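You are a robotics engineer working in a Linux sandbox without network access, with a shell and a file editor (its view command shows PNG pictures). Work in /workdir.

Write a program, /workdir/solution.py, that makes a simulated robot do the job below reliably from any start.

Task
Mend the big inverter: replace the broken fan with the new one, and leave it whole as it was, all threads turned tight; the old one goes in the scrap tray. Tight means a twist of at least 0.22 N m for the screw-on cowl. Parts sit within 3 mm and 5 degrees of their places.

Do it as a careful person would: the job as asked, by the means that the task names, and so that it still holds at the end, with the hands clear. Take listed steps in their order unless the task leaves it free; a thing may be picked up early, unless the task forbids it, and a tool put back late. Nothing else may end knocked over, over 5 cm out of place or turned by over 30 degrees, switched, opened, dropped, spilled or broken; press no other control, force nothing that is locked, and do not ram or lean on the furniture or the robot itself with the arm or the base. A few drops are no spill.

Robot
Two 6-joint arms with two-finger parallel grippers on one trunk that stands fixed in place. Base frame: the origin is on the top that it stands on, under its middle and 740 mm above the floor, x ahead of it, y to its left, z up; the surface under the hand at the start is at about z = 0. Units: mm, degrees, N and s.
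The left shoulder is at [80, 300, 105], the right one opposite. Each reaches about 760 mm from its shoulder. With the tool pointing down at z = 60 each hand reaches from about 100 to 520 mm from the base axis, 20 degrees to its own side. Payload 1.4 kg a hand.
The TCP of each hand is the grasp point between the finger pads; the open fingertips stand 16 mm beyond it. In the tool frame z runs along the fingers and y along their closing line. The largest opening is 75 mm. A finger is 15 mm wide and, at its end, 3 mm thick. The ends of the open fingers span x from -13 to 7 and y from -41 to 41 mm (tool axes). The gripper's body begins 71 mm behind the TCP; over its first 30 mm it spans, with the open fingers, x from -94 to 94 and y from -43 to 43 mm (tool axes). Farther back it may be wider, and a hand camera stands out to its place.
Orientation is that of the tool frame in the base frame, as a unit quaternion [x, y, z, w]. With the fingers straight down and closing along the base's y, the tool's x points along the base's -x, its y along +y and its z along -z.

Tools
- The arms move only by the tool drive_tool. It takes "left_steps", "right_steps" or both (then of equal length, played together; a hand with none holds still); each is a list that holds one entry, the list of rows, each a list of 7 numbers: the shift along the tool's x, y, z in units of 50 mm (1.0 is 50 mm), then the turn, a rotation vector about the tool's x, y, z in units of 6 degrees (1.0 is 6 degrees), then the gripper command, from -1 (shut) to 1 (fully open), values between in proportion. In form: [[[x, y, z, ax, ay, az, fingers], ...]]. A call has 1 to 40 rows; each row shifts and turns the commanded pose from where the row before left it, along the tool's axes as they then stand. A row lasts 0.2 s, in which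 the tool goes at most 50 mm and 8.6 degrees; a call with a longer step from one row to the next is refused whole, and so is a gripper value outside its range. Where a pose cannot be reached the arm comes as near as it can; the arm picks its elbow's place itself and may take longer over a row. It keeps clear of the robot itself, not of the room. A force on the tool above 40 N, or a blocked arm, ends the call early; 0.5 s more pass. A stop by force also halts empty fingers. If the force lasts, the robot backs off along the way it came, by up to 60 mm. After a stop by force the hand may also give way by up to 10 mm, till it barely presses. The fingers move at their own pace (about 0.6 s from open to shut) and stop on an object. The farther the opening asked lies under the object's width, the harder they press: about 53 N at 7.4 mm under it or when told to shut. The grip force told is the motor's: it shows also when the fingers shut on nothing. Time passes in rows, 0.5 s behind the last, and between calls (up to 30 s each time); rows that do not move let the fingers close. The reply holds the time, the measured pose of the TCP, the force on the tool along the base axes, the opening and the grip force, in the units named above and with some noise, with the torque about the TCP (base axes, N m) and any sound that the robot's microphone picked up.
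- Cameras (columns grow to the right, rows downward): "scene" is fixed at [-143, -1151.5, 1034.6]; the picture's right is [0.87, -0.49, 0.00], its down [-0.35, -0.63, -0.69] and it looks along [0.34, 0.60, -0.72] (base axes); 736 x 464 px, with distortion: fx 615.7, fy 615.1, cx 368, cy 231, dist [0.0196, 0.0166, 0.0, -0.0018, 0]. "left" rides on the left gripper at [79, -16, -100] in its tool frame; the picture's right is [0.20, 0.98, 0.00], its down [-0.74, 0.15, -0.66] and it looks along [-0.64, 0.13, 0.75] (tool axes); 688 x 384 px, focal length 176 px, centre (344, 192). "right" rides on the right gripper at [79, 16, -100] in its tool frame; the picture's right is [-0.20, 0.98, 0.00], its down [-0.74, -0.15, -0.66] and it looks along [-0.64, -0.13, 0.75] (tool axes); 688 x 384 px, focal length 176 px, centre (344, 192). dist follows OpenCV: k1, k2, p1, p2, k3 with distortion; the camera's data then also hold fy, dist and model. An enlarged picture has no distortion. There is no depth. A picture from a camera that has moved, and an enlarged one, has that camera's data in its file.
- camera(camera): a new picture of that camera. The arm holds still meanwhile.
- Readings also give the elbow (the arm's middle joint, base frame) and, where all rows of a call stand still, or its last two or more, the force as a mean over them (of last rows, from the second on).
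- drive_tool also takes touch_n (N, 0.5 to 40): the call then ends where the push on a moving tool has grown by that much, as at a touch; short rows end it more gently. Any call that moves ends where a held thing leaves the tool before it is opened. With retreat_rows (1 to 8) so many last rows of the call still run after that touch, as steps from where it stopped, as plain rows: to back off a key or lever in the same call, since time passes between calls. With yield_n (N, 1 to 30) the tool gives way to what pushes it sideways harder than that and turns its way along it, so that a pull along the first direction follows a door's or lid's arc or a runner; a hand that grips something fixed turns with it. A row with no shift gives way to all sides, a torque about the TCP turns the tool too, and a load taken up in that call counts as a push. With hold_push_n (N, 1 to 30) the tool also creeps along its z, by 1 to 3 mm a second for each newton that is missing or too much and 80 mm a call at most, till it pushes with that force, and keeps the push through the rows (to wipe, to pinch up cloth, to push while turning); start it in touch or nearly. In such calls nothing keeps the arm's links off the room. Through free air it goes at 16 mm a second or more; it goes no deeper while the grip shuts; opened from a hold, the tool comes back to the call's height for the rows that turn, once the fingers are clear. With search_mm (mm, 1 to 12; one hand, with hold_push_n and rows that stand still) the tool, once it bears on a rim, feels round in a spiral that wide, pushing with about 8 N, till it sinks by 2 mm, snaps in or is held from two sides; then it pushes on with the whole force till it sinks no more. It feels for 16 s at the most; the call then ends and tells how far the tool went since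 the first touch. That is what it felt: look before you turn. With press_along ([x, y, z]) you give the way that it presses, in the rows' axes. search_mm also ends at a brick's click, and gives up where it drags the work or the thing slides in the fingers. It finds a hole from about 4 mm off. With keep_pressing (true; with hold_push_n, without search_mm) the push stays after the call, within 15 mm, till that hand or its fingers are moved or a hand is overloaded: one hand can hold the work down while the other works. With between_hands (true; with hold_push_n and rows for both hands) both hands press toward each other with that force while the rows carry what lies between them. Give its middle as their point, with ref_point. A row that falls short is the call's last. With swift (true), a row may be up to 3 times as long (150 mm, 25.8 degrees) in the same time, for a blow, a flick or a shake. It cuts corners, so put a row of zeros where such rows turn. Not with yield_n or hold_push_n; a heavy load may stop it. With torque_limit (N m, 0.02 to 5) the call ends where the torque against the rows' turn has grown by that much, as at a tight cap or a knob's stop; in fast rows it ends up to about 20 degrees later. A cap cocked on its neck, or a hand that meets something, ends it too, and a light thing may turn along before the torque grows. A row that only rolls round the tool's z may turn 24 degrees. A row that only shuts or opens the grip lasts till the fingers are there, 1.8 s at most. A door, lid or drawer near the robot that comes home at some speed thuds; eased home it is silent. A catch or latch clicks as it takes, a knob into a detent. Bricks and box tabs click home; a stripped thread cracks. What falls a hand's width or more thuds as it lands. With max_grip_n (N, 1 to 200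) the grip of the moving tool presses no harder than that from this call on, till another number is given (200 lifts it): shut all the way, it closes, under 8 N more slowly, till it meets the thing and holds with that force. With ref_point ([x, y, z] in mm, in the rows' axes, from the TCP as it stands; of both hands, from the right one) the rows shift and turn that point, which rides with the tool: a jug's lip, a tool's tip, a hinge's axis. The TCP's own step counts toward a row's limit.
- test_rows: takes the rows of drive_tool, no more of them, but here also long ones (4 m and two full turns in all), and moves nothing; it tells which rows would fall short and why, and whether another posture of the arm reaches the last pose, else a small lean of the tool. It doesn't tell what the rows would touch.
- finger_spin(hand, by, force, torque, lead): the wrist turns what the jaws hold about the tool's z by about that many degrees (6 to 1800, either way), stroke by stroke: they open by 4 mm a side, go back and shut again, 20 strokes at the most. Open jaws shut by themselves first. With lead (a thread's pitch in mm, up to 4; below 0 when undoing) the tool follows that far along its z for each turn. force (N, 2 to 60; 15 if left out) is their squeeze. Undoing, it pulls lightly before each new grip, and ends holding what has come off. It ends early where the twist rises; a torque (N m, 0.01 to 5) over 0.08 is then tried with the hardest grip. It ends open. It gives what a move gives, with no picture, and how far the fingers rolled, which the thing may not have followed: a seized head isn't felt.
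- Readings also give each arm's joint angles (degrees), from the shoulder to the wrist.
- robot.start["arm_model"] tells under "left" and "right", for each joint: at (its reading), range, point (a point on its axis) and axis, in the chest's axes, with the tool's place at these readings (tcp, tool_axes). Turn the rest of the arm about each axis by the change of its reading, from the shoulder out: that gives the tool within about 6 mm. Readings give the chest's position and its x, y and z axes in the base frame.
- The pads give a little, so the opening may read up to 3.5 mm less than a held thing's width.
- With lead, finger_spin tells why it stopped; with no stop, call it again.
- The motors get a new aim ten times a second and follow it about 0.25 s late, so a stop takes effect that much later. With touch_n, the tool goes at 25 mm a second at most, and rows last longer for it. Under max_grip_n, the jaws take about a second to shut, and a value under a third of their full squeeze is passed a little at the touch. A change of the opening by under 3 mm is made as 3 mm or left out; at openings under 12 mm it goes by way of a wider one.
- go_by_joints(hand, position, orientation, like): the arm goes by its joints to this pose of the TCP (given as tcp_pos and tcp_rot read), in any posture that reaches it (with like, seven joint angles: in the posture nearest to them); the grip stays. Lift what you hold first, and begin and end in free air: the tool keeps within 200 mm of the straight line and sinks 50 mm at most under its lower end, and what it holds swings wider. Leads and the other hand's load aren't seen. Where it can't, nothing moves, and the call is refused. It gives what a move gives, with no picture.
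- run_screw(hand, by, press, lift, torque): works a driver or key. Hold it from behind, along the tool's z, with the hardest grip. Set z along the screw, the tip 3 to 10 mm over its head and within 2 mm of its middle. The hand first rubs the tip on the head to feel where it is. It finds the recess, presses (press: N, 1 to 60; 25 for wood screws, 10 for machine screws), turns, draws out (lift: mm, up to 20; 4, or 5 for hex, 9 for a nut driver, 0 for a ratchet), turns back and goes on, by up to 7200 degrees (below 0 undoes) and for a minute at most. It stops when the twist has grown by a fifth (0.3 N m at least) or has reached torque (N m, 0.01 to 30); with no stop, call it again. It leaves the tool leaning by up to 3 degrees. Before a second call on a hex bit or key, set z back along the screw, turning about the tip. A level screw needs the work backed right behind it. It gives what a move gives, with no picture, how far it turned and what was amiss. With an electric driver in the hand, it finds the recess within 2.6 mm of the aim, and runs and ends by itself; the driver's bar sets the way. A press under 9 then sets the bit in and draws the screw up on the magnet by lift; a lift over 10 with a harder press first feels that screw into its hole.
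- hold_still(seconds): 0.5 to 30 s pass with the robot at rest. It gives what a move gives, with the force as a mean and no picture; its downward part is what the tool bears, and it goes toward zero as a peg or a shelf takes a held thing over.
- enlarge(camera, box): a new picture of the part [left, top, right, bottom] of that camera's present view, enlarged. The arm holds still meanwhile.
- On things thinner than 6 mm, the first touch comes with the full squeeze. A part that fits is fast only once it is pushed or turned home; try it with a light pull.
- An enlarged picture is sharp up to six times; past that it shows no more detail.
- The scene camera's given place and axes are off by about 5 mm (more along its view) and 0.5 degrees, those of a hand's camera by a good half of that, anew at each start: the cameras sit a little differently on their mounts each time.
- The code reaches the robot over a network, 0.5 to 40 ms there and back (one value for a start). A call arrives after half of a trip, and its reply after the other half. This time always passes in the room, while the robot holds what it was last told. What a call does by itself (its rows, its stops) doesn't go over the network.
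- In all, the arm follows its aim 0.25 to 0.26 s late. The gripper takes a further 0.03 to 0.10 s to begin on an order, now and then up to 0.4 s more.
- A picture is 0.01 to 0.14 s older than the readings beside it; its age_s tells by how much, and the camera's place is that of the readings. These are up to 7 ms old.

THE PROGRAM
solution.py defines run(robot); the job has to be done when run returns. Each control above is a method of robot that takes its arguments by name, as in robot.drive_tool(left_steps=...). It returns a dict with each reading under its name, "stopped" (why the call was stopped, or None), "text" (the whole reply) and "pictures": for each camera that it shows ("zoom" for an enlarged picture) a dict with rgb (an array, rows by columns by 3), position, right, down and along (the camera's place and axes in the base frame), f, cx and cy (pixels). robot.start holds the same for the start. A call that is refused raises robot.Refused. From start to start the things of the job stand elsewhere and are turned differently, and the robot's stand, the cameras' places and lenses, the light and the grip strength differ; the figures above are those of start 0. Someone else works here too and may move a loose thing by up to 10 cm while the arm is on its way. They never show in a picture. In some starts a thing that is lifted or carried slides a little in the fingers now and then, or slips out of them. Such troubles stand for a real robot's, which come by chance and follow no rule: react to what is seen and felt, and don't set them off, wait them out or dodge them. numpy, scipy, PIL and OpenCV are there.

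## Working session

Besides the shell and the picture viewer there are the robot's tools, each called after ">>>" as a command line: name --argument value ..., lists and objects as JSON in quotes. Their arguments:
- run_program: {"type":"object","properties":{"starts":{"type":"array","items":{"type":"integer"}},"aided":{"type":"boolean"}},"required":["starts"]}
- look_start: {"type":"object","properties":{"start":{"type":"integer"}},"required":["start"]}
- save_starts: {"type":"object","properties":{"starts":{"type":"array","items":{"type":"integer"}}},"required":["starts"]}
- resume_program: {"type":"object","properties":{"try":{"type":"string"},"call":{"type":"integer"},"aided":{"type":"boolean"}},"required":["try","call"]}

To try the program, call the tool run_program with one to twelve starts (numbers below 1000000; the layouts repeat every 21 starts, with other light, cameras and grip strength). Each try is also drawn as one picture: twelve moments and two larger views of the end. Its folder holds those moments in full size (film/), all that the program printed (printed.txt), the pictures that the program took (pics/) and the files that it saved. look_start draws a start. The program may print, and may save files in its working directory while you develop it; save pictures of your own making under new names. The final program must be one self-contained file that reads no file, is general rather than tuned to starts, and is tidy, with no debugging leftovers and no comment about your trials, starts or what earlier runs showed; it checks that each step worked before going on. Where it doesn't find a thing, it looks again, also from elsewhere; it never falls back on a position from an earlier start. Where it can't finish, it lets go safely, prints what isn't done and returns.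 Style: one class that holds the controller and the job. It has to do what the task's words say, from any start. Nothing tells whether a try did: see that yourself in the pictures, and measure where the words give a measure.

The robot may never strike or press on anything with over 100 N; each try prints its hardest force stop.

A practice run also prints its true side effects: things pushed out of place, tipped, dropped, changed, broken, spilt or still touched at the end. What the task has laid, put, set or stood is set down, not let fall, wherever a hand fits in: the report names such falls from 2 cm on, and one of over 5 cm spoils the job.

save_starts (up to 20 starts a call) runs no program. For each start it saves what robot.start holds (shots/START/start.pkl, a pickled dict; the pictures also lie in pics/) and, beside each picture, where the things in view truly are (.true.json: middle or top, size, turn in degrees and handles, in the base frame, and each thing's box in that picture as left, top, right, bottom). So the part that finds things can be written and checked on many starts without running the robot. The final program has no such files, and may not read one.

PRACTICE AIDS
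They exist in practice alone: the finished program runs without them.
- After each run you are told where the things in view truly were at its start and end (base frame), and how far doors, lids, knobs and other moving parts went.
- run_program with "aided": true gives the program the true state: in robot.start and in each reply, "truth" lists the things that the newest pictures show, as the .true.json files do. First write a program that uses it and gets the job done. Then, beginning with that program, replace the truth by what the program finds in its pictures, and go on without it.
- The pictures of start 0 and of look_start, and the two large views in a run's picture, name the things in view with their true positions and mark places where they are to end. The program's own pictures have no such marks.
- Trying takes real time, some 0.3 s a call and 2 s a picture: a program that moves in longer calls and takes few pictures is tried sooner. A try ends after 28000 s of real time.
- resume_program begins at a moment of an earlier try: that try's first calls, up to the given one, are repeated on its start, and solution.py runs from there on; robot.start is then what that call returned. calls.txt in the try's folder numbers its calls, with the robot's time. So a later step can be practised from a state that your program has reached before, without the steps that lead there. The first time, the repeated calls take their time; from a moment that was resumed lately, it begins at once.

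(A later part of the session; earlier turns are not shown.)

View /workdir/pics/a.png

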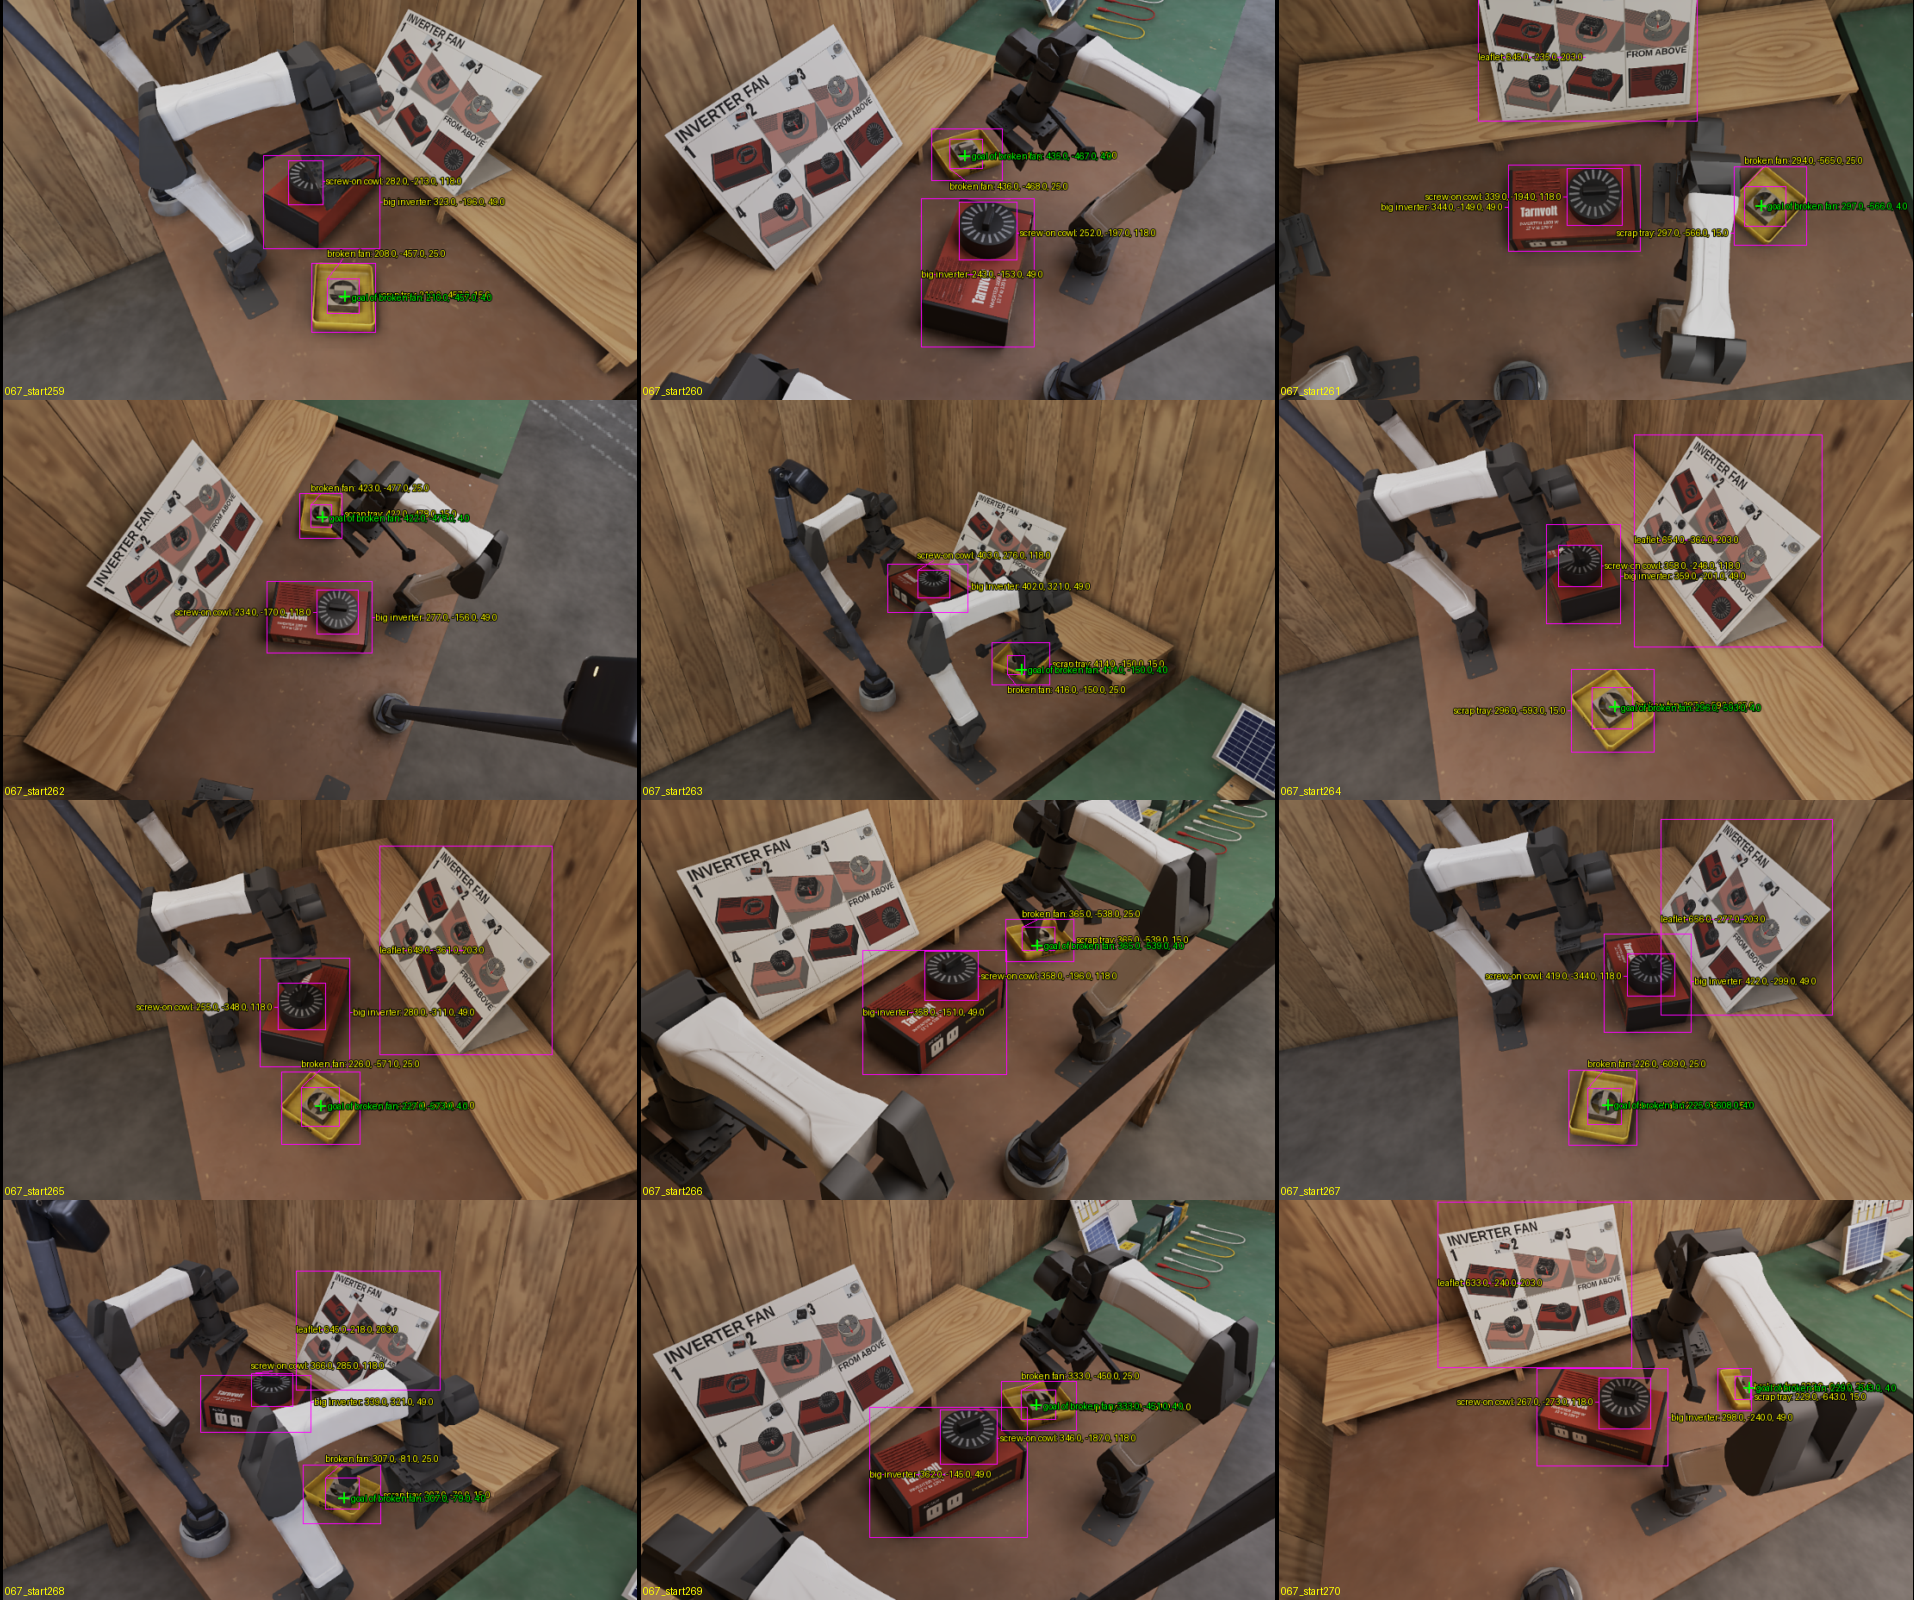

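```bash
cd /workdir && for d in runs/065_start* runs/067_start*; do echo "== $d: $(tr '\n' '|' < $d/printed.txt | cut -c1-400)"; done
```

```text
== runs/065_start247: Done: find the parts.|Done: take the cowl off.|Done: take the filter out.|Done: scrap the old fan.|Done: fit the new fan.|Done: put the filter back.|Done: screw the cowl on tight.|
== runs/065_start248: Done: find the parts.|Done: take the cowl off.|Done: take the filter out.|Done: scrap the old fan.|Done: fit the new fan.|Done: put the filter back.|Done: screw the cowl on tight.|
== runs/065_start249: Done: find the parts.|Done: take the cowl off.|Done: take the filter out.|Done: scrap the old fan.|Done: fit the new fan.|Done: put the filter back.|Done: screw the cowl on tight.|
== runs/065_start250: Done: find the parts.|Done: take the cowl off.|Done: take the filter out.|Done: scrap the old fan.|Done: fit the new fan.|Done: put the filter back.|Done: screw the cowl on tight.|
== runs/065_start251: Done: find the parts.|Done: take the cowl off.|Done: take the filter out.|Done: scrap the old fan.|Setback: the new fan slipped out of the hand.|Done: fit the new fan.|Done: put the filter back.|Done: screw the cowl on tight.|
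== runs/065_start252: Done: find the parts.|Done: take the cowl off.|Done: take the filter out.|Done: scrap the old fan.|Done: fit the new fan.|Done: put the filter back.|Done: screw the cowl on tight.|
== runs/065_start253: Done: find the parts.|Done: take the cowl off.|Done: take the filter out.|Done: scrap the old fan.|Done: fit the new fan.|Done: put the filter back.|Done: screw the cowl on tight.|
== runs/065_start254: Done: find the parts.|Done: take the cowl off.|Done: take the filter out.|Done: scrap the old fan.|Done: fit the new fan.|Done: put the filter back.|Done: screw the cowl on tight.|
== runs/065_start255: Done: find the parts.|Done: take the cowl off.|Done: take the filter out.|Done: scrap the old fan.|Done: fit the new fan.|Done: put the filter back.|Done: screw the cowl on tight.|
== runs/065_start256: Done: find the parts.|Done: take the cowl off.|Done: take the filter out.|Done: scrap the old fan.|Setback: the new fan was not seen well enough to calibrate the left arm.|Done: fit the new fan.|Done: put the filter back.|Done: screw the cowl on tight.|
== runs/065_start257: Done: find the parts.|Done: take the cowl off.|Done: take the filter out.|Done: scrap the old fan.|Done: fit the new fan.|Done: put the filter back.|Done: screw the cowl on tight.|
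== runs/065_start258: Done: find the parts.|Done: take the cowl off.|Done: take the filter out.|Done: scrap the old fan.|Done: fit the new fan.|Done: put the filter back.|Done: screw the cowl on tight.|
== runs/067_start259: Done: find the parts.|Done: take the cowl off.|Done: take the filter out.|Done: scrap the old fan.|Done: fit the new fan.|Done: put the filter back.|Done: screw the cowl on tight.|
== runs/067_start260: Done: find the parts.|Done: take the cowl off.|Done: take the filter out.|Done: scrap the old fan.|Done: fit the new fan.|Done: put the filter back.|Done: screw the cowl on tight.|
== runs/067_start261: Done: find the parts.|Done: take the cowl off.|Done: take the filter out.|Done: scrap the old fan.|Done: fit the new fan.|Done: put the filter back.|Done: screw the cowl on tight.|
== runs/067_start262: Done: find the parts.|Done: take the cowl off.|Done: take the filter out.|Setback: a pose is beyond the right arm.|Done: scrap the old fan.|Done: fit the new fan.|Done: put the filter back.|Done: screw the cowl on tight.|
== runs/067_start263: Done: find the parts.|Done: take the cowl off.|Done: take the filter out.|Done: scrap the old fan.|Done: fit the new fan.|Done: put the filter back.|Done: screw the cowl on tight.|
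== runs/067_start264: Done: find the parts.|Done: take the cowl off.|Done: take the filter out.|Done: scrap the old fan.|Done: fit the new fan.|Done: put the filter back.|Done: screw the cowl on tight.|
== runs/067_start265: Done: find the parts.|Done: take the cowl off.|Done: take the filter out.|Done: scrap the old fan.|Done: fit the new fan.|Done: put the filter back.|Done: screw the cowl on tight.|
== runs/067_start266: Done: find the parts.|Done: take the cowl off.|Done: take the filter out.|Done: scrap the old fan.|Done: fit the new fan.|Done: put the filter back.|Done: screw the cowl on tight.|
== runs/067_start267: Done: find the parts.|Done: take the cowl off.|Done: take the filter out.|Done: scrap the old fan.|Done: fit the new fan.|Done: put the filter back.|Done: screw the cowl on tight.|
== runs/067_start268: Done: find the parts.|Done: take the cowl off.|Done: take the filter out.|Done: scrap the old fan.|Done: fit the new fan.|Done: put the filter back.|Done: screw the cowl on tight.|
== runs/067_start269: Done: find the parts.|Done: take the cowl off.|Done: take the filter out.|Done: scrap the old fan.|Done: fit the new fan.|Done: put the filter back.|Done: screw the cowl on tight.|
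== runs/067_start270: Done: find the parts.|Done: take the cowl off.|Done: take the filter out.|Done: scrap the old fan.|Done: fit the new fan.|Done: put the filter back.|Done: screw the cowl on tight.|
```

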